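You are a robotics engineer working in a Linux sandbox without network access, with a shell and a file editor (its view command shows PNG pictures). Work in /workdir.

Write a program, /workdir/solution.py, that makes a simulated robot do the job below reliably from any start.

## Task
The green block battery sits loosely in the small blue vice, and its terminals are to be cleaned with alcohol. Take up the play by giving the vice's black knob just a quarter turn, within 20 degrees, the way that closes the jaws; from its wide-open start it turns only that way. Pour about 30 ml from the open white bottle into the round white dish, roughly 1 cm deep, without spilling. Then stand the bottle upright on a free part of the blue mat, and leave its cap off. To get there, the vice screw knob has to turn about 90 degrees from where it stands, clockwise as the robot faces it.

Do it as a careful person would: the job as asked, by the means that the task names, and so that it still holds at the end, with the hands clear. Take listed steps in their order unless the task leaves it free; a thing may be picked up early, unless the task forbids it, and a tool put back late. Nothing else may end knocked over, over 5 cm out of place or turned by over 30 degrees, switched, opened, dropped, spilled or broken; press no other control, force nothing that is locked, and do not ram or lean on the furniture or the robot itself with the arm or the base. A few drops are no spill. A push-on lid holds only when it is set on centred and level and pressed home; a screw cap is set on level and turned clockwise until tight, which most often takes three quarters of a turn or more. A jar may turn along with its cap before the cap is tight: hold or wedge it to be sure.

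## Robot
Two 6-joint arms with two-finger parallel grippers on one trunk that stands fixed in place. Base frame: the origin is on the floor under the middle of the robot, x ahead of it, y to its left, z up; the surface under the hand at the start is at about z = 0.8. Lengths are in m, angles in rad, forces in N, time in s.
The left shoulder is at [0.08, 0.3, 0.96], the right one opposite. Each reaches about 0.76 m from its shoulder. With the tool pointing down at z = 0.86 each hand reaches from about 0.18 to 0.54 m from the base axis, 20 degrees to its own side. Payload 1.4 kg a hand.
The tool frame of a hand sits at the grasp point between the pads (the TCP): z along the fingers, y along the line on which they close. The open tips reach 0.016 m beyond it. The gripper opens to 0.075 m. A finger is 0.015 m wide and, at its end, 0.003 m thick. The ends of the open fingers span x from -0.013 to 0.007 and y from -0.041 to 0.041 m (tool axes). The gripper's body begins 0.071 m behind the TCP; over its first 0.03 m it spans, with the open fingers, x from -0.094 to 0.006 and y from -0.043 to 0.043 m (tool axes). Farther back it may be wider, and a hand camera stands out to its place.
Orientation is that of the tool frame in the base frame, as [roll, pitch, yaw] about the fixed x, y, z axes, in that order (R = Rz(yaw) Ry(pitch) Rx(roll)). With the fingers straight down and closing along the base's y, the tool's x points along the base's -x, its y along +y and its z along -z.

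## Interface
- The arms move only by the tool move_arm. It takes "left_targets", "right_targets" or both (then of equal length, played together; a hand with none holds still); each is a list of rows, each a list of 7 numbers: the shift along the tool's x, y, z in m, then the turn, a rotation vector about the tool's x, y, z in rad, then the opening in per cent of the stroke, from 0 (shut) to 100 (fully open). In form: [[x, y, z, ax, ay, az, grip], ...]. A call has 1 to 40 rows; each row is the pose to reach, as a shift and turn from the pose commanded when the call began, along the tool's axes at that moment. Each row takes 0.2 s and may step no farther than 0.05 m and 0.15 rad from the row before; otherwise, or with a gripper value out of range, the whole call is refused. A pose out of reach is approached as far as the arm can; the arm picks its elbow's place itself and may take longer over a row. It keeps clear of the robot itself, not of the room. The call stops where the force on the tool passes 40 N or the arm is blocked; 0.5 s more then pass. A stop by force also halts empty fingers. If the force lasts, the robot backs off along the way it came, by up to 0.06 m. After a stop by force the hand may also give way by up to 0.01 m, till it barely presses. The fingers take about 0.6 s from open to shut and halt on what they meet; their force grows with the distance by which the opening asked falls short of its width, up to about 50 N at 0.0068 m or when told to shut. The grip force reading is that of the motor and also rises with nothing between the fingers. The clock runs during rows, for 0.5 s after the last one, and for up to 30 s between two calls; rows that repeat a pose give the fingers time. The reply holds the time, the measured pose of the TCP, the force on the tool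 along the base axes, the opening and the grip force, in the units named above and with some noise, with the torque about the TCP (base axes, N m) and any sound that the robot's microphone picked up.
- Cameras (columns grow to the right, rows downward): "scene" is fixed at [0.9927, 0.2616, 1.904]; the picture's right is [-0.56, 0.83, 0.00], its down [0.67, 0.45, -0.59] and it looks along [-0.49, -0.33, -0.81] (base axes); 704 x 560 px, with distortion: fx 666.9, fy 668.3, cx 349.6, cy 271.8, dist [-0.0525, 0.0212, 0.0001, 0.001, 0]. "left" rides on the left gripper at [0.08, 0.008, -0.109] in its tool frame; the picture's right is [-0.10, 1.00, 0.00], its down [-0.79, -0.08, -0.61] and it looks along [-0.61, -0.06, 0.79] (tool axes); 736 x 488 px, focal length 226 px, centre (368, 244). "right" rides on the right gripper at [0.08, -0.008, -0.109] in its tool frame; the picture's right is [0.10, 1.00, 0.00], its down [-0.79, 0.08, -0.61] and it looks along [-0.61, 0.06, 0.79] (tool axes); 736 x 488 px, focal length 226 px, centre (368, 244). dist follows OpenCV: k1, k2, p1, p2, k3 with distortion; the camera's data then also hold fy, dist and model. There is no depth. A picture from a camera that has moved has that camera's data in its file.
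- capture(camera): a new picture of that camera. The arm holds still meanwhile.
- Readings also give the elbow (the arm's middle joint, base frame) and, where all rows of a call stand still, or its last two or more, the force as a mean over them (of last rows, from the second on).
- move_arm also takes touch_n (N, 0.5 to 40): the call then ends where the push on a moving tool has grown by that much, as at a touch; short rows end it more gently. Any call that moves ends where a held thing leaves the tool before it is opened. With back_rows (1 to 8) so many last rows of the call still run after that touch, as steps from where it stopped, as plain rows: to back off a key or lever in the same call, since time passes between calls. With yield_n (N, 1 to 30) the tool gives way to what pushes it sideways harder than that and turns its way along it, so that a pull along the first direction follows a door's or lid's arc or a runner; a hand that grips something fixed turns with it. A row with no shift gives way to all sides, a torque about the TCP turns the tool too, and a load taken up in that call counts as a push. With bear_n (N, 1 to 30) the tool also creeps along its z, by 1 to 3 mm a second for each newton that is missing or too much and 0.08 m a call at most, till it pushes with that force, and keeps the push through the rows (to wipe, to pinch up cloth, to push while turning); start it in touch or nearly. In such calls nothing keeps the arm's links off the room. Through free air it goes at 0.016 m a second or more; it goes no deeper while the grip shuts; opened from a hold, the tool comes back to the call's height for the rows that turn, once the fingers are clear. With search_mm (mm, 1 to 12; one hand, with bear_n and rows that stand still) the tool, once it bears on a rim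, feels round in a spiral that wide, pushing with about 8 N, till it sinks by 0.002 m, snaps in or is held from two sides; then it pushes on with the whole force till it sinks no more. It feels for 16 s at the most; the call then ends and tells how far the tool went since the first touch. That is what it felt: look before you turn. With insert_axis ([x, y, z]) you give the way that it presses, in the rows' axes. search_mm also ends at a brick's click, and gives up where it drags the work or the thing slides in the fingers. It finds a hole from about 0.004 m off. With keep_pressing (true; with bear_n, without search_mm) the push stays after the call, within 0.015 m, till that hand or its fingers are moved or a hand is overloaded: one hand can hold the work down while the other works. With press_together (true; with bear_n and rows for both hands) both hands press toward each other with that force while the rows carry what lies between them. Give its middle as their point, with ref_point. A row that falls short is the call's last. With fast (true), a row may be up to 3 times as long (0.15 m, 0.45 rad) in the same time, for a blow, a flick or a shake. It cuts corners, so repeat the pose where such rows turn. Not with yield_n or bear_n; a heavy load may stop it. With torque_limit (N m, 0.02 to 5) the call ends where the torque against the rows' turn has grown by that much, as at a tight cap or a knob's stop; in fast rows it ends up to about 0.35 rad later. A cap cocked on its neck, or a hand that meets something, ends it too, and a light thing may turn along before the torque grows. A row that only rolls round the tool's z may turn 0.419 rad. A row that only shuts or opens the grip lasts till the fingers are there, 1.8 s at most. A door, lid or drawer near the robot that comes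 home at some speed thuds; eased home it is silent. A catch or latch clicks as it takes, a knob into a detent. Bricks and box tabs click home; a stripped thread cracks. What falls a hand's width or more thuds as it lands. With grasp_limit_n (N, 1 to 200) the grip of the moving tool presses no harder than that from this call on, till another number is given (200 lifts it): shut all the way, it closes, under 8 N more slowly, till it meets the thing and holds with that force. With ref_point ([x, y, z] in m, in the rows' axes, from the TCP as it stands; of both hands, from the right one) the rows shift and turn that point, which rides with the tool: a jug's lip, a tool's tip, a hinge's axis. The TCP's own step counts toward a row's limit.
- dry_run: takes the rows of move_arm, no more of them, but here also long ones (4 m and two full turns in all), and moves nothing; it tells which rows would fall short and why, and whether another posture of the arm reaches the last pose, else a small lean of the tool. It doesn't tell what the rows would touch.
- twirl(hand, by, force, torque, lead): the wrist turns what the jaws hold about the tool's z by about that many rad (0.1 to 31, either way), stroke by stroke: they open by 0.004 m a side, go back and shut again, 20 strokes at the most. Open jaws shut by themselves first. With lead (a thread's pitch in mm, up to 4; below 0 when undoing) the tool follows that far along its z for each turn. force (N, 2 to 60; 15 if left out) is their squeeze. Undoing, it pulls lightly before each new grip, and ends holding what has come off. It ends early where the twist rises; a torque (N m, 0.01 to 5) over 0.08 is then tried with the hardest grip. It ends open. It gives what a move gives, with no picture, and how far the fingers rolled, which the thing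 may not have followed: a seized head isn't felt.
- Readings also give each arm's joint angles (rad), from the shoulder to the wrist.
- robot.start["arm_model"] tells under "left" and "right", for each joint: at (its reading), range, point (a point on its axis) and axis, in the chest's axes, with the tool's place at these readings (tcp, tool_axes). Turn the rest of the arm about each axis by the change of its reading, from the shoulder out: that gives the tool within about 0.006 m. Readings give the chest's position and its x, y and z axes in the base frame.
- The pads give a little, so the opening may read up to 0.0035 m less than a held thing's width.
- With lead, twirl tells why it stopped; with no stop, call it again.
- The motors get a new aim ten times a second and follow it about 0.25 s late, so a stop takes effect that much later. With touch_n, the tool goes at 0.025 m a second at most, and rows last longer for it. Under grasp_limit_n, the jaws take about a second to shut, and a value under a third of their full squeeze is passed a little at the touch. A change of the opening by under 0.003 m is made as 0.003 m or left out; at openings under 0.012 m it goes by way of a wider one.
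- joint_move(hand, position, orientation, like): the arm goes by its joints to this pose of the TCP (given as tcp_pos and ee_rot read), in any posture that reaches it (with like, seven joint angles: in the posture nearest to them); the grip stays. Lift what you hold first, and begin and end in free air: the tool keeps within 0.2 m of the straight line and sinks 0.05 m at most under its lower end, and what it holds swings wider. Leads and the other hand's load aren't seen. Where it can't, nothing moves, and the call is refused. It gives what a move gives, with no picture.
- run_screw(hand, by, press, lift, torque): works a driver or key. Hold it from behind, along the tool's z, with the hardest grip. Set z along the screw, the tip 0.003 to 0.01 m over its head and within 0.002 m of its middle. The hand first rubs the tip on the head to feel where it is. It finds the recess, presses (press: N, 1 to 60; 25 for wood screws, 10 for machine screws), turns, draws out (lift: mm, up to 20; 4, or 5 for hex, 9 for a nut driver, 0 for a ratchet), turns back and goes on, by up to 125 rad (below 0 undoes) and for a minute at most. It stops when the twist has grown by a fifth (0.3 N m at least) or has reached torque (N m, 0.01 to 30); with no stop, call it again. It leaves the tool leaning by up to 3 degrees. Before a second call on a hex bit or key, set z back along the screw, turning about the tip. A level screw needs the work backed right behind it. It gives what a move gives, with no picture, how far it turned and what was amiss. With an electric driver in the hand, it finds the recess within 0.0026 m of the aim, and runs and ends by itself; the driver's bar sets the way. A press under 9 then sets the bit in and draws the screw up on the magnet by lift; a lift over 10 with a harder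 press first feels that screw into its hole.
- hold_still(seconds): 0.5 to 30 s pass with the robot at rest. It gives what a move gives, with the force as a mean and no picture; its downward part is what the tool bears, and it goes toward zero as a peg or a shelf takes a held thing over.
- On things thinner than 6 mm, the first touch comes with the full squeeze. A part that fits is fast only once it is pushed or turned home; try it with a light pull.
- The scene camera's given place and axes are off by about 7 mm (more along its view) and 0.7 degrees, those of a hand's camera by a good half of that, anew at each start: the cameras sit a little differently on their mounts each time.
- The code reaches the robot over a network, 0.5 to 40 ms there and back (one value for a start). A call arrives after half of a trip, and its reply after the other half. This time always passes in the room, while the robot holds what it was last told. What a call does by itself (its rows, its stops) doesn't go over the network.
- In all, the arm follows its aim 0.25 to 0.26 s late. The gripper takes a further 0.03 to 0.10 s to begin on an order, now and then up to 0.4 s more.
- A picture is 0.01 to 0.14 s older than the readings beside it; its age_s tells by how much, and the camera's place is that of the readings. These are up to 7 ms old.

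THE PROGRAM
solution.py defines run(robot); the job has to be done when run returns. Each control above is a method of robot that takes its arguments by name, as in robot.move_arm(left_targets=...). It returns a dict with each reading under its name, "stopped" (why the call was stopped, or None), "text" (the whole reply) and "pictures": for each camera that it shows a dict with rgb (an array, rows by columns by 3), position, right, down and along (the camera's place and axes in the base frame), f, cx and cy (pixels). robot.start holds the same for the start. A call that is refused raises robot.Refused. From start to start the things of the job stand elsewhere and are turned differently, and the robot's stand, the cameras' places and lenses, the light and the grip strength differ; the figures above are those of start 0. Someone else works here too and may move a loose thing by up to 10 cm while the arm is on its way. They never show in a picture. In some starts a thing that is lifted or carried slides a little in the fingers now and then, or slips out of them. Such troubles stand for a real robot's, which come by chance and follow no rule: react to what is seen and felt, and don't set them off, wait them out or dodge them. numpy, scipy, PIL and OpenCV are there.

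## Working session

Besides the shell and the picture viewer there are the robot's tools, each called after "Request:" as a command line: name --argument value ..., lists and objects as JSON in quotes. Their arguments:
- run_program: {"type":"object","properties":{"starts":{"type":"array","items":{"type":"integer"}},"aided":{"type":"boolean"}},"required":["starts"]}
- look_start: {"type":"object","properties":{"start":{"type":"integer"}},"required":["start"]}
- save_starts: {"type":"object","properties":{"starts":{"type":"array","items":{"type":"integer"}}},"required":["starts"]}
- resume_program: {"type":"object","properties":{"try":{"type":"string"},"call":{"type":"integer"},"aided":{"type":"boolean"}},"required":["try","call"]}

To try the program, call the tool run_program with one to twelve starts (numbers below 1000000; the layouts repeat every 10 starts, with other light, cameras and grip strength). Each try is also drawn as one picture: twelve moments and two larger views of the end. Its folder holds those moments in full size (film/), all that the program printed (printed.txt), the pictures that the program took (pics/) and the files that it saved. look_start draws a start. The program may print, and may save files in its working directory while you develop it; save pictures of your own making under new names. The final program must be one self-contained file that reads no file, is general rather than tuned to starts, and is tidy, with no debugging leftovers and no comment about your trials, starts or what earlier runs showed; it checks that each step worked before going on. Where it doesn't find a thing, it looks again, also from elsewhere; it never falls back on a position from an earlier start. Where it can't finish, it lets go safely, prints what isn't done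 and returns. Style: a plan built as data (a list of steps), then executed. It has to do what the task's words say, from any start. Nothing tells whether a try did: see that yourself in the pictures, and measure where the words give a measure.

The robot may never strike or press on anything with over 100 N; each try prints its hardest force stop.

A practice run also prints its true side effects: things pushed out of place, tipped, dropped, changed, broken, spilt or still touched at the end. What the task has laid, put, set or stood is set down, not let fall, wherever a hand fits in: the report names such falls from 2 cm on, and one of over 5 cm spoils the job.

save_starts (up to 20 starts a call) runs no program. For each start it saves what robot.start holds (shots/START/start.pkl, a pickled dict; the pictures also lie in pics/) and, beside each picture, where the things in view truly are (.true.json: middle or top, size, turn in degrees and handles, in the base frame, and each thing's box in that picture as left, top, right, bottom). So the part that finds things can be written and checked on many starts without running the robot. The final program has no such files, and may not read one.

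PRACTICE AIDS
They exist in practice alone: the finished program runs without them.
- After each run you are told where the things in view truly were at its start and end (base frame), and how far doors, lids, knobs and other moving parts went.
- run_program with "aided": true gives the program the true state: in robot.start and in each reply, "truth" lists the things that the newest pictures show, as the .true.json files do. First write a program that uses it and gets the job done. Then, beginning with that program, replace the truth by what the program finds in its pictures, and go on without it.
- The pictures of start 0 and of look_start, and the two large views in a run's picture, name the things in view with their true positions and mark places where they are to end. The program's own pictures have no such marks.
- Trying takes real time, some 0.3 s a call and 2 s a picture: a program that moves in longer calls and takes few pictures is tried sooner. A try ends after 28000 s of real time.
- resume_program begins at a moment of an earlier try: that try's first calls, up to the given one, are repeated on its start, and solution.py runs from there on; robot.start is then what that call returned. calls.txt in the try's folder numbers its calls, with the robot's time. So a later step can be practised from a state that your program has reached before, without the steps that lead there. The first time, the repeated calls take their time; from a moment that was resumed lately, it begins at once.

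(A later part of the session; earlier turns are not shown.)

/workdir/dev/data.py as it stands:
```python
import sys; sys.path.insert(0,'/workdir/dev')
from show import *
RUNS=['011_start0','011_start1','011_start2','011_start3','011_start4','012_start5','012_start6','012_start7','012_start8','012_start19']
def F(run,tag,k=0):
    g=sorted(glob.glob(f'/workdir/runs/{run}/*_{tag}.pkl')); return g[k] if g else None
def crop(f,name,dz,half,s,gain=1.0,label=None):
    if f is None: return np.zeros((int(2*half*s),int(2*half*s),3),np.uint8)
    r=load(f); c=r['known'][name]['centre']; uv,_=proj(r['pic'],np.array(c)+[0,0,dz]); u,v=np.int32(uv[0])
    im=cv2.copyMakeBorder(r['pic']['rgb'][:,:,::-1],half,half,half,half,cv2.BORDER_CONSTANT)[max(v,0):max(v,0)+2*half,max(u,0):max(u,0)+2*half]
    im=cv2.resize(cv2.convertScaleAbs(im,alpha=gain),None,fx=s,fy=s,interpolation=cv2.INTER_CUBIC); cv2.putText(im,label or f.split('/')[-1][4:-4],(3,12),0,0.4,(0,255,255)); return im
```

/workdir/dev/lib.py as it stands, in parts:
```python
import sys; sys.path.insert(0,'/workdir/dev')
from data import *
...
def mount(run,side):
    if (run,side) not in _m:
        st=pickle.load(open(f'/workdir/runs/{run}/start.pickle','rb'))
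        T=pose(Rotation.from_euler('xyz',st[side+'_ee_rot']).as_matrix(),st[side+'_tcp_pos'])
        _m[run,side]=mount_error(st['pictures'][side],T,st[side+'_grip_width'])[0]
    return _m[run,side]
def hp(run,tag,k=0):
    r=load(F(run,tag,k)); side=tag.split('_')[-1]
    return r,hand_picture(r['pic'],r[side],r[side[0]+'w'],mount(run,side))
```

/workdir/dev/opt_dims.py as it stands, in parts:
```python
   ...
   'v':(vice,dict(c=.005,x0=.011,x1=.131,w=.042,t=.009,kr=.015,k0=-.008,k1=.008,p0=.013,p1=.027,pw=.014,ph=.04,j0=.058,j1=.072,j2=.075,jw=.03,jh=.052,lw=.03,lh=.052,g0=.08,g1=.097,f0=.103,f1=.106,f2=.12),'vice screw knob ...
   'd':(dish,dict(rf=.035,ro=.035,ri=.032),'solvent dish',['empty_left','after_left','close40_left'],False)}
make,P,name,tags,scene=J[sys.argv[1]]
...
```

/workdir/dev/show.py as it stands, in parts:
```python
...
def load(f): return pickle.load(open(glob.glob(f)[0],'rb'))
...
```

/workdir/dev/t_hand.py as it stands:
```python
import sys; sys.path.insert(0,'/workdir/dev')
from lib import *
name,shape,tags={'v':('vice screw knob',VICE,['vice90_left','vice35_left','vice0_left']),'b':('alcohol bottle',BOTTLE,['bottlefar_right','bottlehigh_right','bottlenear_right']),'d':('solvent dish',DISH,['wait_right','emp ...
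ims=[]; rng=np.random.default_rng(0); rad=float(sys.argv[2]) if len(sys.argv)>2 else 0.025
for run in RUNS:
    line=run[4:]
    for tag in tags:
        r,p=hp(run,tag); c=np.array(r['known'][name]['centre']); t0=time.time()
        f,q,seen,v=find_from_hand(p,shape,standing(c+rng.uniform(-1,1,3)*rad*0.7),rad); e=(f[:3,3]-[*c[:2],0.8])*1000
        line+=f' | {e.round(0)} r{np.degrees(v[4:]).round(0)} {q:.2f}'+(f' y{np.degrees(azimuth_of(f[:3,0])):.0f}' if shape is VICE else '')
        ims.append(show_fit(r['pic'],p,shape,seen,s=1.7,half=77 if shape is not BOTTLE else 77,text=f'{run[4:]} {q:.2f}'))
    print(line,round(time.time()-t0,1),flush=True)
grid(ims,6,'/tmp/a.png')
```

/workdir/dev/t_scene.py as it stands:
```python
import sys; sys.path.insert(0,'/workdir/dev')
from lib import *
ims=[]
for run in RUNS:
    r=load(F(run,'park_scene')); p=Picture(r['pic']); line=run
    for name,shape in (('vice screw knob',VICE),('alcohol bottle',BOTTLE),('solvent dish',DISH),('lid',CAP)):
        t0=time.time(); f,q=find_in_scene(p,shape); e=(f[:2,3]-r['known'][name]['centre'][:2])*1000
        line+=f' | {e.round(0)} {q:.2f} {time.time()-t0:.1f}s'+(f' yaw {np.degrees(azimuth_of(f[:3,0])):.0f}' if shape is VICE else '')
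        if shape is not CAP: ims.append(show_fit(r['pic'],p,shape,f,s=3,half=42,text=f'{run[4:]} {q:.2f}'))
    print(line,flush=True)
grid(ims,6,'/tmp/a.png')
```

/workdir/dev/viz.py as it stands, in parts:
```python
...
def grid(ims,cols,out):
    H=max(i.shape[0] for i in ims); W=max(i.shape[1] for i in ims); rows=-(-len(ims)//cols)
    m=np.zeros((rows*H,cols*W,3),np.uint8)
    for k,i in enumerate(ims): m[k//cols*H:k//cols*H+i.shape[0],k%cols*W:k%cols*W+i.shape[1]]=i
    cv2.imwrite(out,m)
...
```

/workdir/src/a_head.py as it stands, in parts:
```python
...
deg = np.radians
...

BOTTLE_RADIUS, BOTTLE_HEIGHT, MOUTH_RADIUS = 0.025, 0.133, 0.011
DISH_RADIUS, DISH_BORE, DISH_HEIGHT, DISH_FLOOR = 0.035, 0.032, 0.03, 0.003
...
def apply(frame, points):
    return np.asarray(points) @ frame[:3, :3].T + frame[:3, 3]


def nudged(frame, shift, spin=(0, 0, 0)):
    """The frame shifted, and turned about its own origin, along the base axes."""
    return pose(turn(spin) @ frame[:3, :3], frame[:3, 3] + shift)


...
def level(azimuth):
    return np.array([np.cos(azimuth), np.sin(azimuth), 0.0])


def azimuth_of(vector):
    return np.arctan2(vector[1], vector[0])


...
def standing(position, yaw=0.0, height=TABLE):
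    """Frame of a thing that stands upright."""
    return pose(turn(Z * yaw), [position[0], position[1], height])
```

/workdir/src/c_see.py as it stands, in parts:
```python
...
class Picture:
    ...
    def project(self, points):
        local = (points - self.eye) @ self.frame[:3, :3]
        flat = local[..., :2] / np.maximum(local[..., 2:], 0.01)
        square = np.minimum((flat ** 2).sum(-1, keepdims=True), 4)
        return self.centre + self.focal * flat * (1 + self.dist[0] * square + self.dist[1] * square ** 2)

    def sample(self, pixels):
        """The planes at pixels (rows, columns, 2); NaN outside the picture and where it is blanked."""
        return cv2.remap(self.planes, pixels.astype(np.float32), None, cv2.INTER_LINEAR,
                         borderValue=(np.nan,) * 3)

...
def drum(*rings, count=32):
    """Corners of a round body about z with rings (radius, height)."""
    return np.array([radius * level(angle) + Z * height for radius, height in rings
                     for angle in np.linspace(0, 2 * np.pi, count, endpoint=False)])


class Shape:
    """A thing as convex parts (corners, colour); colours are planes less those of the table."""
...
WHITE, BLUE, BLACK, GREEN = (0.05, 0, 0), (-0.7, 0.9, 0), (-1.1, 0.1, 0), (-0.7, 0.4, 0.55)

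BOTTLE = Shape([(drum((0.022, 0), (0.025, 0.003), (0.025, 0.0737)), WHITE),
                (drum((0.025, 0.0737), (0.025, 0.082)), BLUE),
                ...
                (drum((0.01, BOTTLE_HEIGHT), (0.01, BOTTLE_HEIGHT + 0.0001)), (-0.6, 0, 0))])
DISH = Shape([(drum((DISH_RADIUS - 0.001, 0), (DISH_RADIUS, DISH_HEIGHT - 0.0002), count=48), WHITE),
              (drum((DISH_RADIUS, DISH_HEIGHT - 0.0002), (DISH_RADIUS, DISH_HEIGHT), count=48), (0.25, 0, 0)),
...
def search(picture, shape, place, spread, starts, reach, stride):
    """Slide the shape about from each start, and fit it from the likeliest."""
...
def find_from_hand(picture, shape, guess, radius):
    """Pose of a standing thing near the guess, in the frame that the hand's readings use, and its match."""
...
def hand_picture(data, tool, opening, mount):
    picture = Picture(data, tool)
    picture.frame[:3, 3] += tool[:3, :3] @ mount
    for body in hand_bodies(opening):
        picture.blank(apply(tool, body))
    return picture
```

View /tmp/a.png

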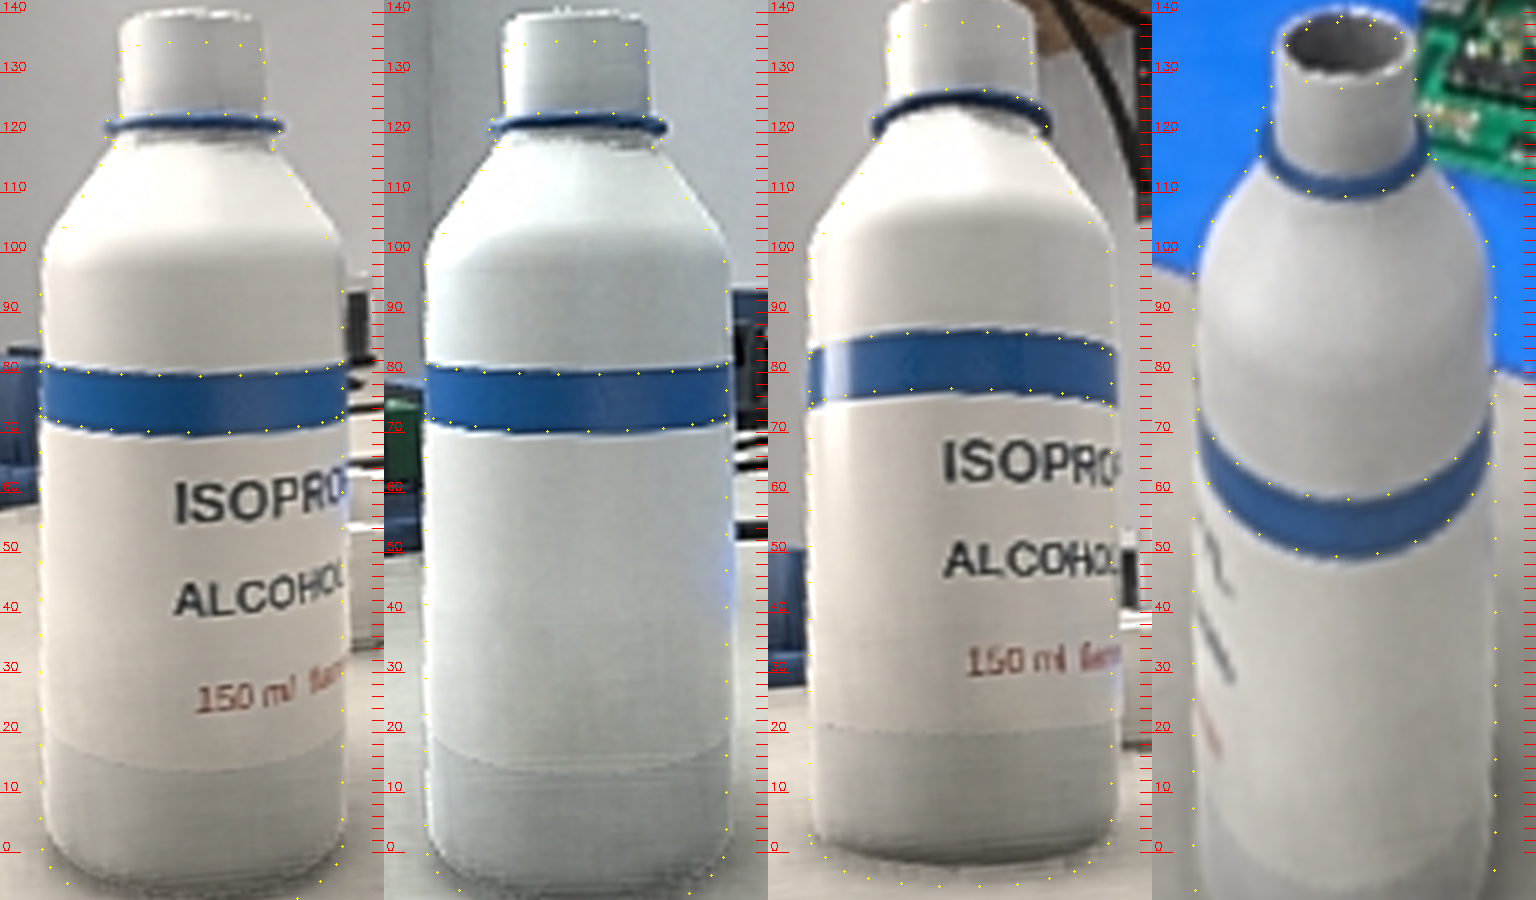

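```bash
cd /workdir; python - <<'EOF'
s=open('src/c_see.py').read()
i=s.index('BOTTLE = Shape'); j=s.index('DISH = Shape')
s=s[:i]+'''BOTTLE = Shape([(drum((0.022, 0), (BOTTLE_RADIUS, 0.003), (BOTTLE_RADIUS, 0.0695)), WHITE),
                (drum((BOTTLE_RADIUS, 0.0695), (BOTTLE_RADIUS, 0.078)), BLUE),
                (drum((BOTTLE_RADIUS, 0.078), (BOTTLE_RADIUS, 0.096), (0.012, 0.1155)), WHITE),
                (drum((0.0145, 0.1155), (0.0145, 0.1178)), BLUE),
                (drum((0.012, 0.1178), (0.012, BOTTLE_HEIGHT)), WHITE),
                (drum((MOUTH_RADIUS, BOTTLE_HEIGHT), (MOUTH_RADIUS, BOTTLE_HEIGHT + 0.0001)), (-0.6, 0, 0))])
'''+s[j:]
open('src/c_see.py','w').write(s)
EOF
sed -i 's/0.025, 0.133, 0.011/0.025, 0.133, 0.0103/' src/a_head.py
python dev/t_hand.py b; cp /tmp/a.png /tmp/b.png; python dev/t_hand.py v; cp /tmp/a.png /tmp/v.png; python dev/t_hand.py d; cp /tmp/a.png /tmp/d.png; python dev/t_scene.py
```

```text
start0 | [0. 3. 5.] r[-4.  0. -0.] 0.76 | [-5. -1.  8.] r[-4.  1.  0.] 0.74 | [-7. -1.  9.] r[-3.  1.  0.] 0.67 0.2
start1 | [ 7.  2. -1.] r[-1. -3. -0.] 0.61 | [ 3.  0. -1.] r[-3. -1. -0.] 0.64 | [ 0. -0.  0.] r[-2. -2.  0.] 0.59 0.2
start2 | [1. 3. 4.] r[-0.  2. -0.] 0.72 | [-2. -1.  8.] r[-0.  3. -0.] 0.72 | [-4. -2.  7.] r[0. 3. 0.] 0.67 0.2
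start3 | [-8. 11.  9.] r[-2.  3. -0.] 0.76 | [-7.  8. 12.] r[-1.  5. -0.] 0.73 | [-8.  8. 12.] r[-1.  4.  0.] 0.69 0.2
start4 | [ 1. 10.  4.] r[ 2.  2. -0.] 0.69 | [2. 6. 4.] r[ 1.  4. -0.] 0.73 | [1. 6. 5.] r[ 2.  3. -0.] 0.71 0.2
start5 | [ 7.  1. -1.] r[-2. -3. -0.] 0.68 | [ 3.  0. -3.] r[-3. -1. -0.] 0.71 | [ 2.  0. -3.] r[-3. -1.  0.] 0.70 0.2
start6 | [ 5.  0. -5.] r[ 2. -4.  0.] 0.72 | [  8.  -0. -10.] r[-0. -3.  0.] 0.71 | [ 5. -2. -9.] r[ 1. -4. -0.] 0.66 0.2
start7 | [-0. -1. -3.] r[-0. -2.  0.] 0.73 | [ 1.  4. -5.] r[ 1. -0.  0.] 0.70 | [-0.  4. -4.] r[ 0. -0.  0.] 0.68 0.2
start8 | [ 3. -1. -6.] r[ 1. -3.  0.] 0.75 | [ 6.  2. -8.] r[ 0. -2.  0.] 0.73 | [ 6.  6. -8.] r[-0. -2.  0.] 0.66 0.2
start19 | [1. 3. 2.] r[-1.  2. -0.] 0.71 | [-2.  1.  2.] r[-2.  3.  0.] 0.71 | [-3.  0.  4.] r[-1.  2. -0.] 0.64 0.2
start0 | [ 5. -1. -1.] r[ 2. -0. -0.] 0.74 y5 | [ 6. -1. -1.] r[ 3. -1. -0.] 0.68 y4 | [ 3. -3. -1.] r[ 3. -1. -0.] 0.34 y4 0.2
start1 | [ 3.  0. -2.] r[ 4. -1. -0.] 0.72 y2 | [2. 1. 2.] r[ 5. -0. -0.] 0.65 y1 | [14. -5. -2.] r[ 4. -4.  0.] 0.27 y-1 0.2
start2 | [ 5. -2. -0.] r[-0.  1. -0.] 0.67 y1 | [ 4. -1. -1.] r[ 0.  1. -0.] 0.58 y1 | [12. -7. -1.] r[-0. -4. -0.] 0.22 y3 0.2
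start3 | [ 6.  1. -5.] r[-3. -2. -0.] 0.71 y3 | [  5.  -0. -10.] r[-2. -3. -0.] 0.64 y2 | [  3.  -3. -10.] r[-2. -2. -0.] 0.46 y2 0.2
start4 | [ 5. -1. -3.] r[-1. -1.  0.] 0.73 y-2 | [ 3.  0. -4.] r[-0. -1.  0.] 0.65 y-2 | [ 2. -1. -4.] r[-0.  0.  0.] 0.47 y-2 0.2
start5 | [ 5.  0. -4.] r[ 0. -1.  0.] 0.75 y1 | [ 4.  0. -4.] r[ 1. -1.  0.] 0.64 y1 | [-0. -1. -1.] r[ 0. -3.  0.] 0.45 y-0 0.2
start6 | [ 6. -1. -0.] r[-1.  0. -0.] 0.66 y-0 | [ 4. -0. -1.] r[-0.  1.  0.] 0.55 y-1 | [ 3. -3. -0.] r[-0. -1.  0.] 0.27 y-1 0.2
start7 | [ 6.  1. -6.] r[-1. -2.  0.] 0.75 y-3 | [ 3.  1. -7.] r[ 0. -1.  0.] 0.66 y-3 | [ 1. -2. -6.] r[-0. -0.  0.] 0.44 y-5 0.2
start8 | [ 5. -1. -2.] r[-1. -1.  0.] 0.70 y-1 | [ 2.  0. -3.] r[-1.  0.  0.] 0.60 y-1 | [ 8. -1. -2.] r[-0. -4.  0.] 0.34 y-0 0.2
start19 | [ 4. -1. -1.] r[1. 0. 0.] 0.73 y1 | [ 3. -0. -1.] r[2. 0. 0.] 0.63 y0 | [ 4. -2.  0.] r[ 1. -0.  0.] 0.31 y-1 0.2
start0 | [-4. -9.  9.] r[-4.  1. -0.] 0.56 | [6. 0. 4.] r[4. 1. 0.] 0.90 | [6. 0. 4.] r[4. 0. 0.] 0.89 0.2
start1 | [ 1. -2.  1.] r[-0. -3.  0.] 0.53 | [-1.  3.  2.] r[ 5. -1.  0.] 0.87 | [-1.  3.  2.] r[ 4. -1. -0.] 0.89 0.1
start2 | [-4.  4.  8.] r[-2.  2. -0.] 0.62 | [ 2. -0.  3.] r[ 1.  2. -0.] 0.84 | [ 2. -0.  3.] r[ 0.  2. -0.] 0.83 0.1
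start3 | [-7. -2. 11.] r[-3.  5.  0.] 0.75 | [ 3. -4. -7.] r[-3. -2.  0.] 0.85 | [ 3. -3. -6.] r[-3. -2. -0.] 0.86 0.2
start4 | [-0.  2.  5.] r[1. 5. 0.] 0.69 | [ 1.  7. -2.] r[-0.  0.  0.] 0.83 | [ 0.  7. -1.] r[-0.  0. -0.] 0.83 0.2
start5 | [-0. -1.  2.] r[-1. -3. -0.] 0.67 | [ 2.  3. -1.] r[ 1. -0. -0.] 0.85 | [ 2.  2. -2.] r[ 0. -1.  0.] 0.85 0.1
start6 | [ 6. -3. -6.] r[ 0. -3. -0.] 0.70 | [-1.  2.  2.] r[-0.  1. -0.] 0.78 | [-0.  2.  2.] r[-0.  1.  0.] 0.79 0.1
start7 | [ -3. -10.  -0.] r[-0.  1. -0.] 0.74 | [ 1. 11. -1.] r[-0.  0. -0.] 0.86 | [ 1. 10. -2.] r[-0.  0. -0.] 0.88 0.1
start8 | [ 6. -2. -5.] r[ 0. -2.  0.] 0.78 | [1. 3. 0.] r[0. 1. 0.] 0.83 | [1. 3. 1.] r[0. 1. 0.] 0.84 0.1
start19 | [-4.  1.  6.] r[-2.  2. -0.] 0.59 | [-1.  3.  2.] r[ 1.  1. -0.] 0.87 | [-1.  3.  2.] r[1. 1. 0.] 0.87 0.1
011_start0 | [-8.  0.] 0.50 3.5s yaw -0 | [-8.  3.] 0.57 0.9s | [-9.  2.] 0.69 1.0s | [-10.   1.] 0.74 0.4s
011_start1 | [-0. 11.] 0.52 3.6s yaw 0 | [-2.  8.] 0.53 1.0s | [-3.  9.] 0.61 1.0s | [-1.  8.] 0.74 0.5s
011_start2 | [-1. 10.] 0.47 3.7s yaw 1 | [1. 8.] 0.41 0.9s | [-1.  9.] 0.67 0.9s | [2. 9.] 0.73 0.5s
011_start3 | [7. 7.] 0.58 4.6s yaw 1 | [6. 4.] 0.59 1.3s | [6. 5.] 0.73 1.3s | [ 67. 221.] 0.47 0.6s
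011_start4 | [-3. 33.] 0.52 3.5s yaw -0 | [-3. 20.] 0.57 1.0s | [-7. 26.] 0.51 1.0s | [-5. 20.] 0.67 0.5s
012_start5 | [-10.  14.] 0.53 4.0s yaw 3 | [-5.  4.] 0.58 1.3s | [-7.  8.] 0.56 1.3s | [-4.  8.] 0.68 0.5s
012_start6 | [ 13. -10.] 0.50 4.0s yaw 1 | [12. -8.] 0.57 1.1s | [ 13. -11.] 0.62 1.3s | [ 9. -6.] 0.71 0.6s
012_start7 | [13. 50.] 0.60 4.6s yaw 0 | [ 9. 35.] 0.58 1.1s | [11. 40.] 0.55 1.2s | [14. 34.] 0.81 0.6s
012_start8 | [ 8. 10.] 0.57 4.2s yaw 0 | [6. 5.] 0.63 1.4s | [6. 6.] 0.61 1.5s | [6. 6.] 0.71 0.7s
012_start19 | [-15.  15.] 0.52 4.9s yaw -0 | [-15.  12.] 0.54 1.1s | [-15.  14.] 0.55 1.1s | [-14.  12.] 0.72 0.5s
```

```bash
cd /workdir; cat > dev/t_level.py <<'EOF'
import sys; sys.path.insert(0,'/workdir/dev')
from lib import *
import re
zs=np.arange(-0.006,0.0301,0.00025); az=deg(np.arange(-55,56,1.5))
out={}
for run in RUNS:
    files=sorted(glob.glob(f'runs/{run}/*_left.pkl')); files=[f for f in files if re.search('_(empty|t\d|hold|back|after)',f)]
    r,p=hp(run,'empty_left'); g=standing(r['known']['solvent dish']['centre']); f,q,seen,v=find_from_hand(p,DISH,g,0.025); rows=[]
    for fn in files:
        r=load(fn); p=hand_picture(r['pic'],r['left'],0.0,mount(run,'left'))
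        place=lambda u:nudged(seen,u[:3],u[3:]); u,q=fit(p,DISH,place,np.array([.002,.002,.002,.005,.005,.005]),reaches=(4,2,2)); seen2=place(u)
        eye=apply(np.linalg.inv(seen2),p.eye); a0=azimuth_of(-eye)
        W=np.array([[DISH_BORE*level(a0+a)+Z*z for a in az] for z in zs])
        w=p.sample(p.project(apply(seen2,W))); rows.append((fn.split('_')[-2],q,u,w,r['t']))
        if 't70' in fn: seen=seen2
    out[run]=rows; print(run,eye,' '.join(f'{x[1]:.2f}' for x in rows)); print('    ',np.array([x[2][:3] for x in rows[2::4]]).ravel()*1000)
pickle.dump((zs,az,out),open('/tmp/walls.pkl','wb'))
ims=[]
for run in RUNS:
    rows=out[run]; ref=np.nanmedian(rows[2][3],1); strips=[]
    for k,sc in((0,400),(1,900),(2,2000)):
        s=np.column_stack([np.nanmedian(x[3],1)[:,k]-ref[:,k] for x in rows])[::-1]
        strips.append(cv2.resize(np.uint8(np.clip(np.nan_to_num(s)*sc+100,0,255)),None,fx=10,fy=2,interpolation=cv2.INTER_NEAREST))
    ims.append(cv2.cvtColor(np.hstack(strips),cv2.COLOR_GRAY2BGR)); cv2.putText(ims[-1],run,(3,12),0,.45,(0,255,255))
    for z in (0.003,0.013): y=int((0.03-z)/0.00025*2); ims[-1][y,::6]=(0,0,255)
grid(ims,2,'/tmp/a.png')
EOF
python dev/t_level.py 2>&1 | grep -v Warn | cut -c1-190
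```

```text
  files=sorted(glob.glob(f'runs/{run}/*_left.pkl')); files=[f for f in files if re.search('_(empty|t\d|hold|back|after)',f)]
011_start0 [-0.1284  0.168   0.1877] 0.90 0.83 0.74 0.69 0.68 0.66 0.67 0.63 0.60 0.55 0.56 0.56 0.57 0.57 0.57 0.55 0.57 0.56 0.57 0.56 0.57 0.66 0.67 0.88
     [-0.1955  0.2017  0.0914 -0.2298  0.3799  0.1692  0.2789  0.0647 -0.1747  0.0576  0.5191  0.6391  0.8676 -0.0537  0.0851  0.1055  0.5291  0.6673]
011_start1 [-0.0281  0.1618  0.1587] 0.87 0.82 0.76 0.75 0.73 0.71 0.67 0.65 0.61 0.59 0.58 0.58 0.56 0.57 0.55 0.55 0.55 0.52 0.53 0.54 0.55 0.75 0.74 0.89
     [ 0.1656  0.1005  0.1713 -0.11    0.1004  0.0228 -0.3255  0.1001  0.2282 -0.2521  0.1861  0.0943 -0.1767  0.0541  0.0845  0.1458  0.3076 -0.2576]
011_start2 [-0.0297  0.1707  0.1547] 0.84 0.75 0.66 0.65 0.65 0.63 0.63 0.63 0.64 0.63 0.61 0.61 0.61 0.62 0.60 0.59 0.60 0.60 0.59 0.61 0.61 0.70 0.70 0.83
     [-0.1031  0.0398  0.184   0.0162  0.2514  0.3108 -0.1859  0.5301  0.5706 -0.4979  0.8599  0.7948 -0.3156  0.58    0.5519 -0.1454  0.0946  0.0073]
011_start3 [-0.0445  0.1754  0.1511] 0.85 0.81 0.67 0.65 0.65 0.62 0.61 0.60 0.60 0.59 0.58 0.59 0.57 0.56 0.55 0.56 0.55 0.53 0.53 0.57 0.54 0.63 0.64 0.86
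     [ 0.0263  0.2678  0.3622 -0.2214  0.4975  0.5598 -0.2247  0.4514  0.6201 -0.2884  0.6155  0.703  -0.2785  0.9519  0.7761 -0.1801  0.7271  0.3594]
011_start4 [0.0115 0.162  0.1501] 0.84 0.80 0.68 0.68 0.65 0.63 0.61 0.58 0.56 0.55 0.55 0.54 0.54 0.55 0.53 0.54 0.52 0.52 0.53 0.54 0.53 0.68 0.68 0.83
     [ 0.0811  0.2127  0.2488 -0.1112 -0.1902  0.0785 -0.3104  0.1222  0.5331 -0.2678  0.1022  0.461  -0.2738  0.6643  0.8256  0.0076 -0.0588 -0.0434]
012_start5 [-0.0478  0.1677  0.1495] 0.85 0.78 0.65 0.66 0.65 0.64 0.62 0.60 0.58 0.57 0.54 0.55 0.54 0.54 0.52 0.54 0.52 0.54 0.53 0.54 0.53 0.65 0.66 0.86
     [ 0.0045 -0.0048  0.2627 -0.3161  0.1255 -0.0463 -0.4911  0.1072  0.0789 -0.5487  0.0334  0.0245 -0.8079  0.915   0.8745 -0.382  -0.0868 -0.5128]
012_start6 [-0.0199  0.1741  0.1507] 0.78 0.72 0.61 0.60 0.60 0.61 0.60 0.60 0.59 0.59 0.58 0.59 0.58 0.59 0.57 0.58 0.56 0.58 0.58 0.57 0.58 0.63 0.62 0.78
     [ 0.0603  0.4851  0.6171 -0.1093  0.7148  0.691  -0.1431  0.9603  0.9675 -0.332   1.9031  1.4958 -0.3817  2.1737  1.6236  0.0803  0.4818  0.3324]
012_start7 [-0.0067  0.1727  0.1582] 0.85 0.76 0.64 0.64 0.63 0.63 0.63 0.61 0.59 0.59 0.58 0.56 0.58 0.57 0.56 0.55 0.56 0.57 0.58 0.59 0.60 0.66 0.67 0.87
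     [-0.1328  0.108  -0.1646 -0.1563 -0.068   0.1368 -0.3656  0.2898  0.5806 -0.4543  0.5665  0.7697 -0.4795  0.513   0.7477  0.0288 -0.1391  0.213 ]
012_start8 [-0.0043  0.1659  0.151 ] 0.83 0.76 0.66 0.64 0.60 0.61 0.59 0.58 0.57 0.56 0.55 0.55 0.56 0.57 0.55 0.57 0.56 0.56 0.55 0.57 0.58 0.65 0.65 0.84
     [ 0.0981  0.6243  0.7236 -0.1167  0.3881  0.5316 -0.217   0.5296  0.783  -0.3448  1.2496  1.267  -0.4054  1.1905  1.1983 -0.0446  0.1117  0.1518]
012_start19 [-0.0728  0.1555  0.1506] 0.87 0.84 0.76 0.76 0.72 0.65 0.65 0.65 0.63 0.63 0.62 0.63 0.62 0.61 0.61 0.62 0.58 0.57 0.58 0.59 0.60 0.68 0.68 0.87
     [ 0.0555 -0.0276  0.2337 -0.0628  0.39    0.3652  0.0288  0.3384  0.4105 -0.2418  0.2942  0.5384 -0.0428  0.041   0.3515 -0.1134  0.0979  0.437 ]
```

View /tmp/a.png

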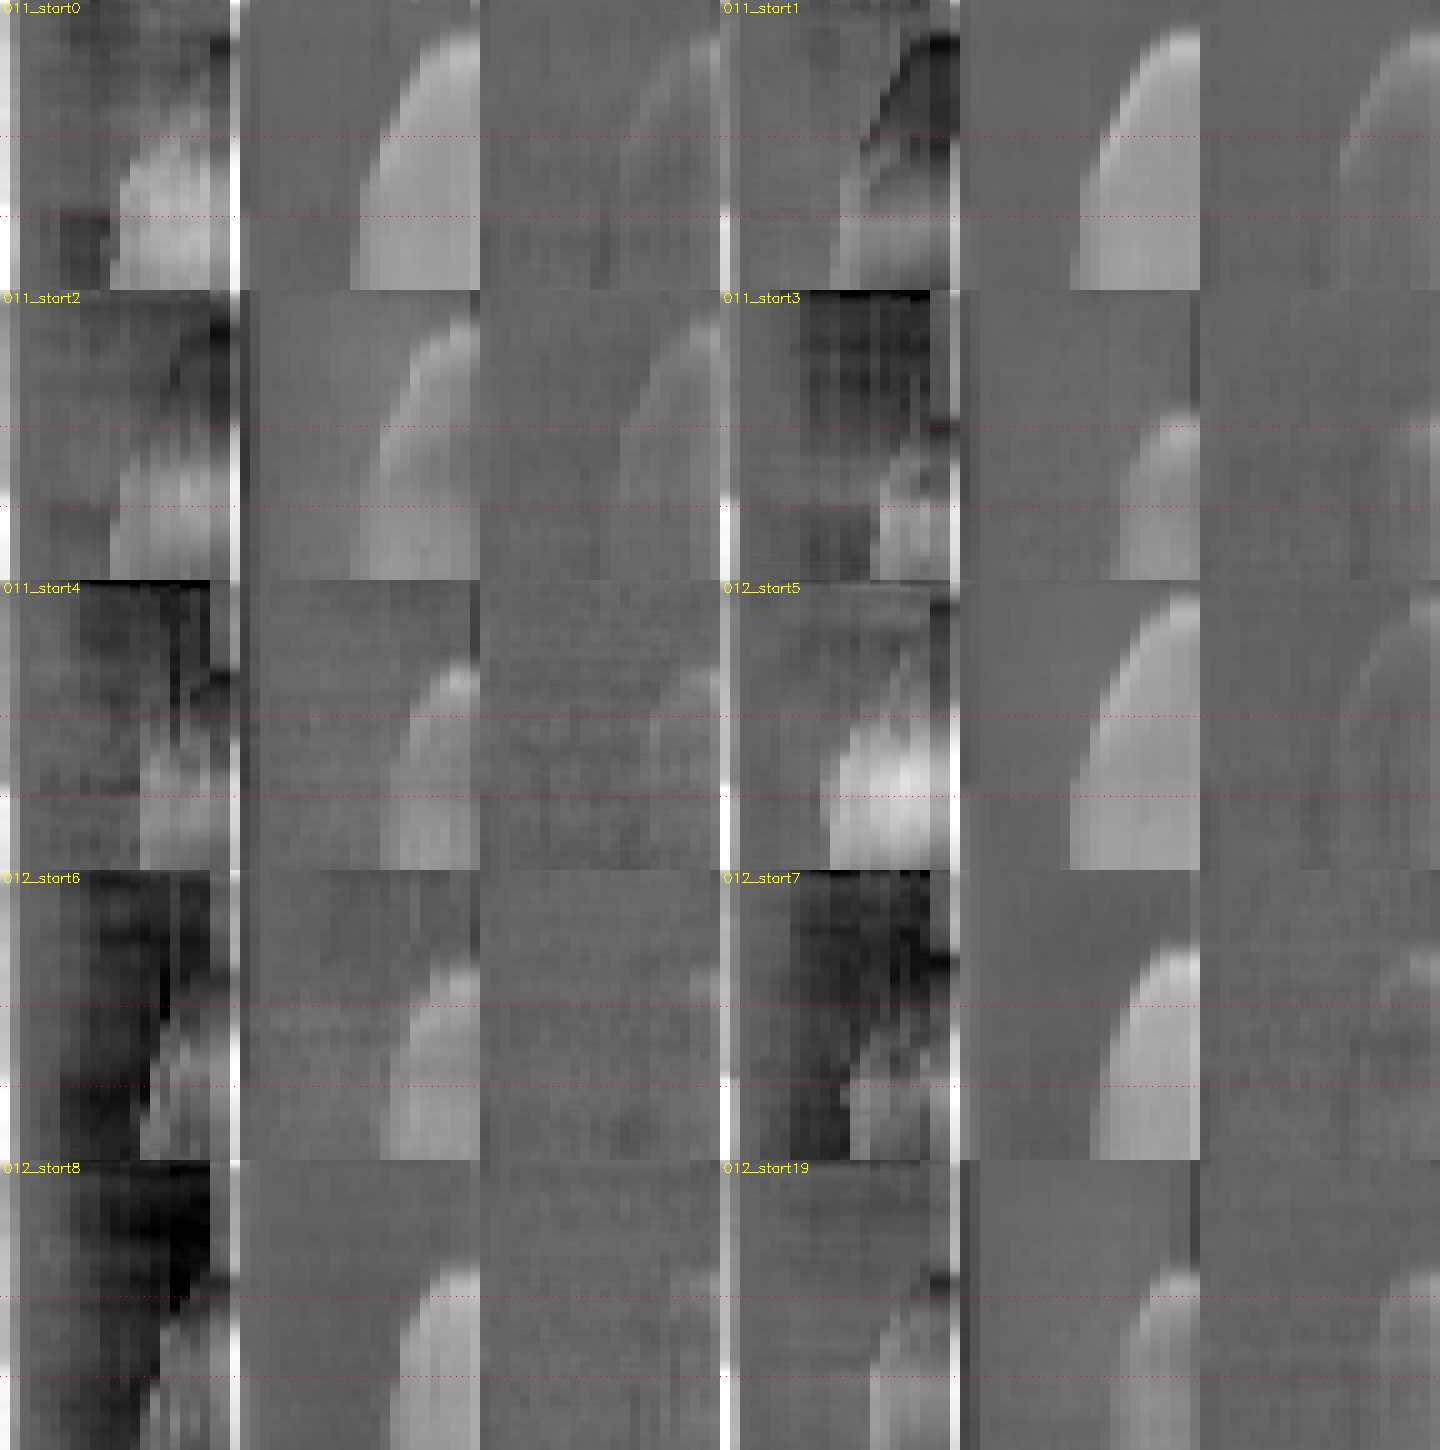

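```bash
cd /workdir; python - <<'EOF' 2>&1 | grep -v Warn
import sys; sys.path.insert(0,'/workdir/dev')
from lib import *
zs,az,out=pickle.load(open('/tmp/walls.pkl','rb'))
k=np.r_[np.ones(10),0,-np.ones(10)]/10
for run in RUNS:
    rows=out[run]; ref=np.nanmedian(rows[2][3],1)[:,1]; L=[];S=[]
    for x in rows:
        pr=np.nanmedian(x[3],1)[:,1]-ref
        st=np.correlate(pr,k,'valid'); z=zs[10:-10]; i=np.nanargmax(st); L.append(z[i]*1000); S.append(st[i])
    lum=np.nanmedian(rows[0][3],1)[:,0]; st=np.abs(np.correlate(lum,np.r_[1,1,1,0,-1,-1,-1],'valid'))[:60]
    print(run,'floor',zs[3+st.argmax()]*1000,'dt',rows[8][4]-rows[7][4]); print('   ',' '.join(f'{l:4.1f}' for l in L[4:])); print('   ',' '.join(f'{s*1000:4.0f}' for s in S[4:]))
print([x[0] for x in rows[4:]])
EOF
grep -h "^8[0-9]\|^9" runs/012_start5/log.txt | cut -c1-100; grep -h "down\|over\|open" runs/012_start5/log.txt runs/011_start3/log.txt | cut -c1-120
```

```text
011_start0 floor 3.7500000000000084 dt 0.9000000000000057
    -3.5 19.5 11.0  1.0  7.5 -1.0 -3.5 -1.5  7.8  9.8 13.3 15.3 18.8 20.8 23.5 23.8 25.0 25.3 25.3 25.5
       4    2    3    3    3    2    3   16   28   33   47   46   47   45   47   46   46   59   59   58
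011_start1 floor 4.000000000000009 dt 1.0
    23.3 11.0 10.3 22.8 -1.0  9.8  3.3 -1.5  8.0  9.8 12.8 15.0 18.5 20.8 23.3 24.3 25.3 26.0 26.0 26.0
       2    2    3    2    2    2    4   16   25   32   53   58   60   59   62   62   57   74   73   76
011_start2 floor 4.500000000000009 dt 1.0
     7.0  8.8  5.8  5.5 15.5  5.5  6.0  5.3  6.5  9.3 13.0 14.8 17.5 21.8 23.5 24.5 24.5 26.3 26.3 26.3
       4    4    5    6    6    5    6    9   10   11   26   24   23   32   35   45   37   48   45   57
011_start3 floor 3.7500000000000084 dt 1.0
     7.0  1.8 -3.5 -2.7 22.8 27.5 -3.5 27.5 27.5 27.5 -3.5 -3.5  7.5  9.0 11.5 12.3 14.3 14.3 14.5 14.5
       4    3    5    5    4    3    4    4    6    8    7   10   13   24   22   25   41   54   54   64
011_start4 floor 3.7500000000000084 dt 1.0
    -3.5  7.3 10.3 14.3 27.5  2.5 25.8 24.3 25.0 19.3  2.0  7.8 11.3 14.3 15.3 18.0 18.8 19.3 19.3 19.3
       5    6    6    9    8    7   10    9    9    7    9   19   20   36   27   37   51   66   59   71
012_start5 floor 4.250000000000009 dt 0.8999999999999915
     0.0 27.5 21.8 16.5  7.3 20.0  6.0  5.3  7.8 12.0 15.5 17.5 20.3 22.3 24.5 25.5 26.5 27.5 27.5 27.5
       3    4    2    3    3    4    2   23   25   32   42   45   54   51   49   48   46   62   62   65
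012_start6 floor 3.7500000000000084 dt 1.0
    13.0 13.3 14.8 13.3 13.3  7.5 12.5 13.0  7.8  7.8  0.3  7.8  8.5 12.5 14.0 17.8 17.3 17.5 17.5 18.0
      12   11   10   11   13   12   15    7   10   13   15   20   19   31   46   39   38   54   52   63
012_start7 floor 4.000000000000009 dt 0.9000000000000057
     2.8 14.3 17.0 17.5 13.3 17.3 16.5  3.5 16.3  0.5  6.3  9.3 12.5 15.0 17.3 18.8 19.8 19.8 19.8 20.0
       2    2    2    3    3    3    4    5    3   14   21   37   38   58   65   64   60   81   78   83
012_start8 floor 4.250000000000009 dt 0.9000000000000057
     3.0  0.5 19.0 12.5 11.8 12.0  6.8 -0.5 -1.5  1.5 -2.0  1.8  8.8 10.5 12.8 14.8 16.3 16.0 15.8 16.3
       4    4    3    4    3    4    4    5    4    4    8   30   38   42   54   56   48   63   62   65
012_start19 floor 3.7500000000000084 dt 0.8999999999999915
    24.8 25.3 25.3 25.0 15.0 27.5 27.5 27.0 25.8 11.3 14.5  5.3  9.0 10.3 12.3 14.8 15.8 16.0 16.0 16.0
       3    3    3    3    4    3    4    4    5    6    4    7   13   24   37   47   35   60   57   74
['t73.0', 't74.5', 't76.0', 't77.5', 't79.0', 't80.5', 't82.0', 't83.5', 't85.0', 't86.5', 't88.0', 't89.5', 't91.0', 't92.5', 'hold', 'hold', 'hold', 'back', 'back2', 'after']
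80.5 pred [0.504  0.022  0.8703] 80.5 true [0.507, 0.022, 0.868] 82 lag [-0.0012 -0.0018 -0.0024] di
82.0 pred [0.503  0.0196 0.8672] 82.2 true [0.505, 0.02, 0.864] 84 lag [-0.0002  0.0007  0.0024] dis
83.5 pred [0.5027 0.0201 0.8692] 83.5 true [0.505, 0.02, 0.866] 85 lag [0.0001 0.0003 0.0022] dish [
85.0 pred [0.5038 0.0209 0.8734] 84.9 true [0.506, 0.021, 0.871] 86 lag [-0.0011 -0.0005 -0.0002] di
86.5 pred [0.5027 0.021  0.8762] 86.7 true [0.505, 0.021, 0.873] 88 lag [-0.0001 -0.0004 -0.0013] di
88.0 pred [0.5019 0.0204 0.8776] 88.0 true [0.505, 0.02, 0.875] 90 lag [ 0.0006  0.0004 -0.0009] dis
89.5 pred [0.502  0.0206 0.8796] 89.6 true [0.505, 0.021, 0.877] 91 lag [ 0.0003  0.0003 -0.0012] di
91.0 pred [0.5029 0.0205 0.8801] 91.1 true [0.505, 0.02, 0.877] 93 lag [-0.0007  0.0007  0.    ] dis
92.5 pred [0.5027 0.0219 0.8831] 92.7 true [0.505, 0.022, 0.88] 94 lag [-0.0007 -0.0004 -0.0012] dis
over pred [ 0.6381 -0.0296  0.9004] 0.3 true [0.637, -0.029, 0.897] 6 lag [-0.0011 -0.0004 -0.0019] dish [0.461 0.083 0.
  down 0.025 [0.0009 0.0005 0.0269] [-3.2, -0.4, 0.4] [0.637, -0.029, 0.893] 5
  down 0.021 [0.0019 0.0003 0.0263] [-0.4, 0.6, 1.8] [0.638, -0.029, 0.892] 6
  down 0.017 [0.0012 0.0005 0.0207] [-5.6, -3.1, 2.0] [0.638, -0.029, 0.887] 5
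  down 0.013 [0.0019 0.0008 0.0172] [-0.8, -0.1, 1.6] [0.638, -0.029, 0.883] 6
  down 0.009 [0.002  0.0009 0.0125] [-0.3, -0.1, 1.5] [0.639, -0.029, 0.878] 5
  down 0.005 [0.002  0.0009 0.0094] [0.0, 0.6, 1.2] [0.639, -0.029, 0.875] 6
  down 0.001 [0.0023 0.0008 0.0041] [-1.6, 0.2, 1.2] [0.639, -0.029, 0.87] 5
  down -0.003 [0.0028 0.0012 0.0041] [0.4, 0.0, 1.5] [0.639, -0.029, 0.87] 6
  down -0.007 [0.0036 0.0018 0.0041] [-0.9, 0.8, 2.6] [0.64, -0.028, 0.87] 6
  down -0.011 [0.005  0.0023 0.0041] [-1.7, -0.7, 2.8] [0.641, -0.027, 0.87] 7
  down -0.015 [0.0063 0.0037 0.0037] [-0.6, -0.5, 4.1] [0.643, -0.027, 0.87] 7
down pred [ 0.6431 -0.0263  0.8721] 2.1 true [0.643, -0.027, 0.87] 7 lag [-0.0063 -0.0037 -0.0187] dish [0.461 0.083 0.8
open pred [ 0.6428 -0.0269  0.867 ] 1.8 true [0.652, -0.027, 0.868] 0 lag [-0.0059 -0.0031 -0.0136] dish [0.461 0.083 0.
over pred [0.5865 0.0211 0.8974] 0.1 true [0.589, 0.027, 0.898] 1 lag [ 0.0005 -0.0011  0.0011] dish [0.479 0.134 0.815]
  down 0.025 [-0.0006  0.0012  0.0245] [-2.5, 0.2, 1.5] [0.589, 0.027, 0.893] 1
  down 0.021 [-0.      0.0011  0.0213] [-3.5, -1.2, 0.8] [0.59, 0.027, 0.89] 1
  down 0.017 [0.0008 0.0015 0.0188] [-0.4, -0.2, 0.9] [0.591, 0.027, 0.888] 1
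  down 0.013 [0.0017 0.002  0.0163] [-1.8, 0.0, 1.5] [0.591, 0.028, 0.885] 1
  down 0.009 [0.0017 0.0021 0.0129] [-0.1, 0.6, 2.0] [0.591, 0.028, 0.882] 1
  down 0.005 [0.0017 0.0023 0.009 ] [0.3, 0.5, 2.1] [0.591, 0.028, 0.878] 1
  down 0.001 [0.0024 0.0026 0.0046] [0.2, 0.4, 1.3] [0.592, 0.028, 0.874] 1
  down -0.003 [0.0018 0.0018 0.0006] [2.4, 2.9, 1.1] [0.592, 0.027, 0.869] 1
  down -0.007 [ 0.0031  0.0028 -0.0003] [-0.6, -0.1, 1.9] [0.593, 0.028, 0.869] 2
  down -0.011 [ 0.0034  0.004  -0.0006] [-0.7, -0.1, 4.6] [0.594, 0.029, 0.869] 2
  down -0.015 [ 0.0046  0.0038 -0.0007] [-4.3, -2.7, 3.7] [0.595, 0.029, 0.869] 3
  down -0.019 [ 0.0052  0.0054 -0.0009] [-2.2, -0.9, 6.1] [0.596, 0.03, 0.869] 3
down pred [0.5921 0.0253 0.8674] 1.9 true [0.596, 0.03, 0.869] 3 lag [-0.0052 -0.0054 -0.0181] dish [0.479 0.134 0.815] 
open pred [0.5918 0.0244 0.8625] 1.3 true [0.598, 0.033, 0.868] 0 lag [-0.0049 -0.0044 -0.0132] dish [0.479 0.134 0.815]
```

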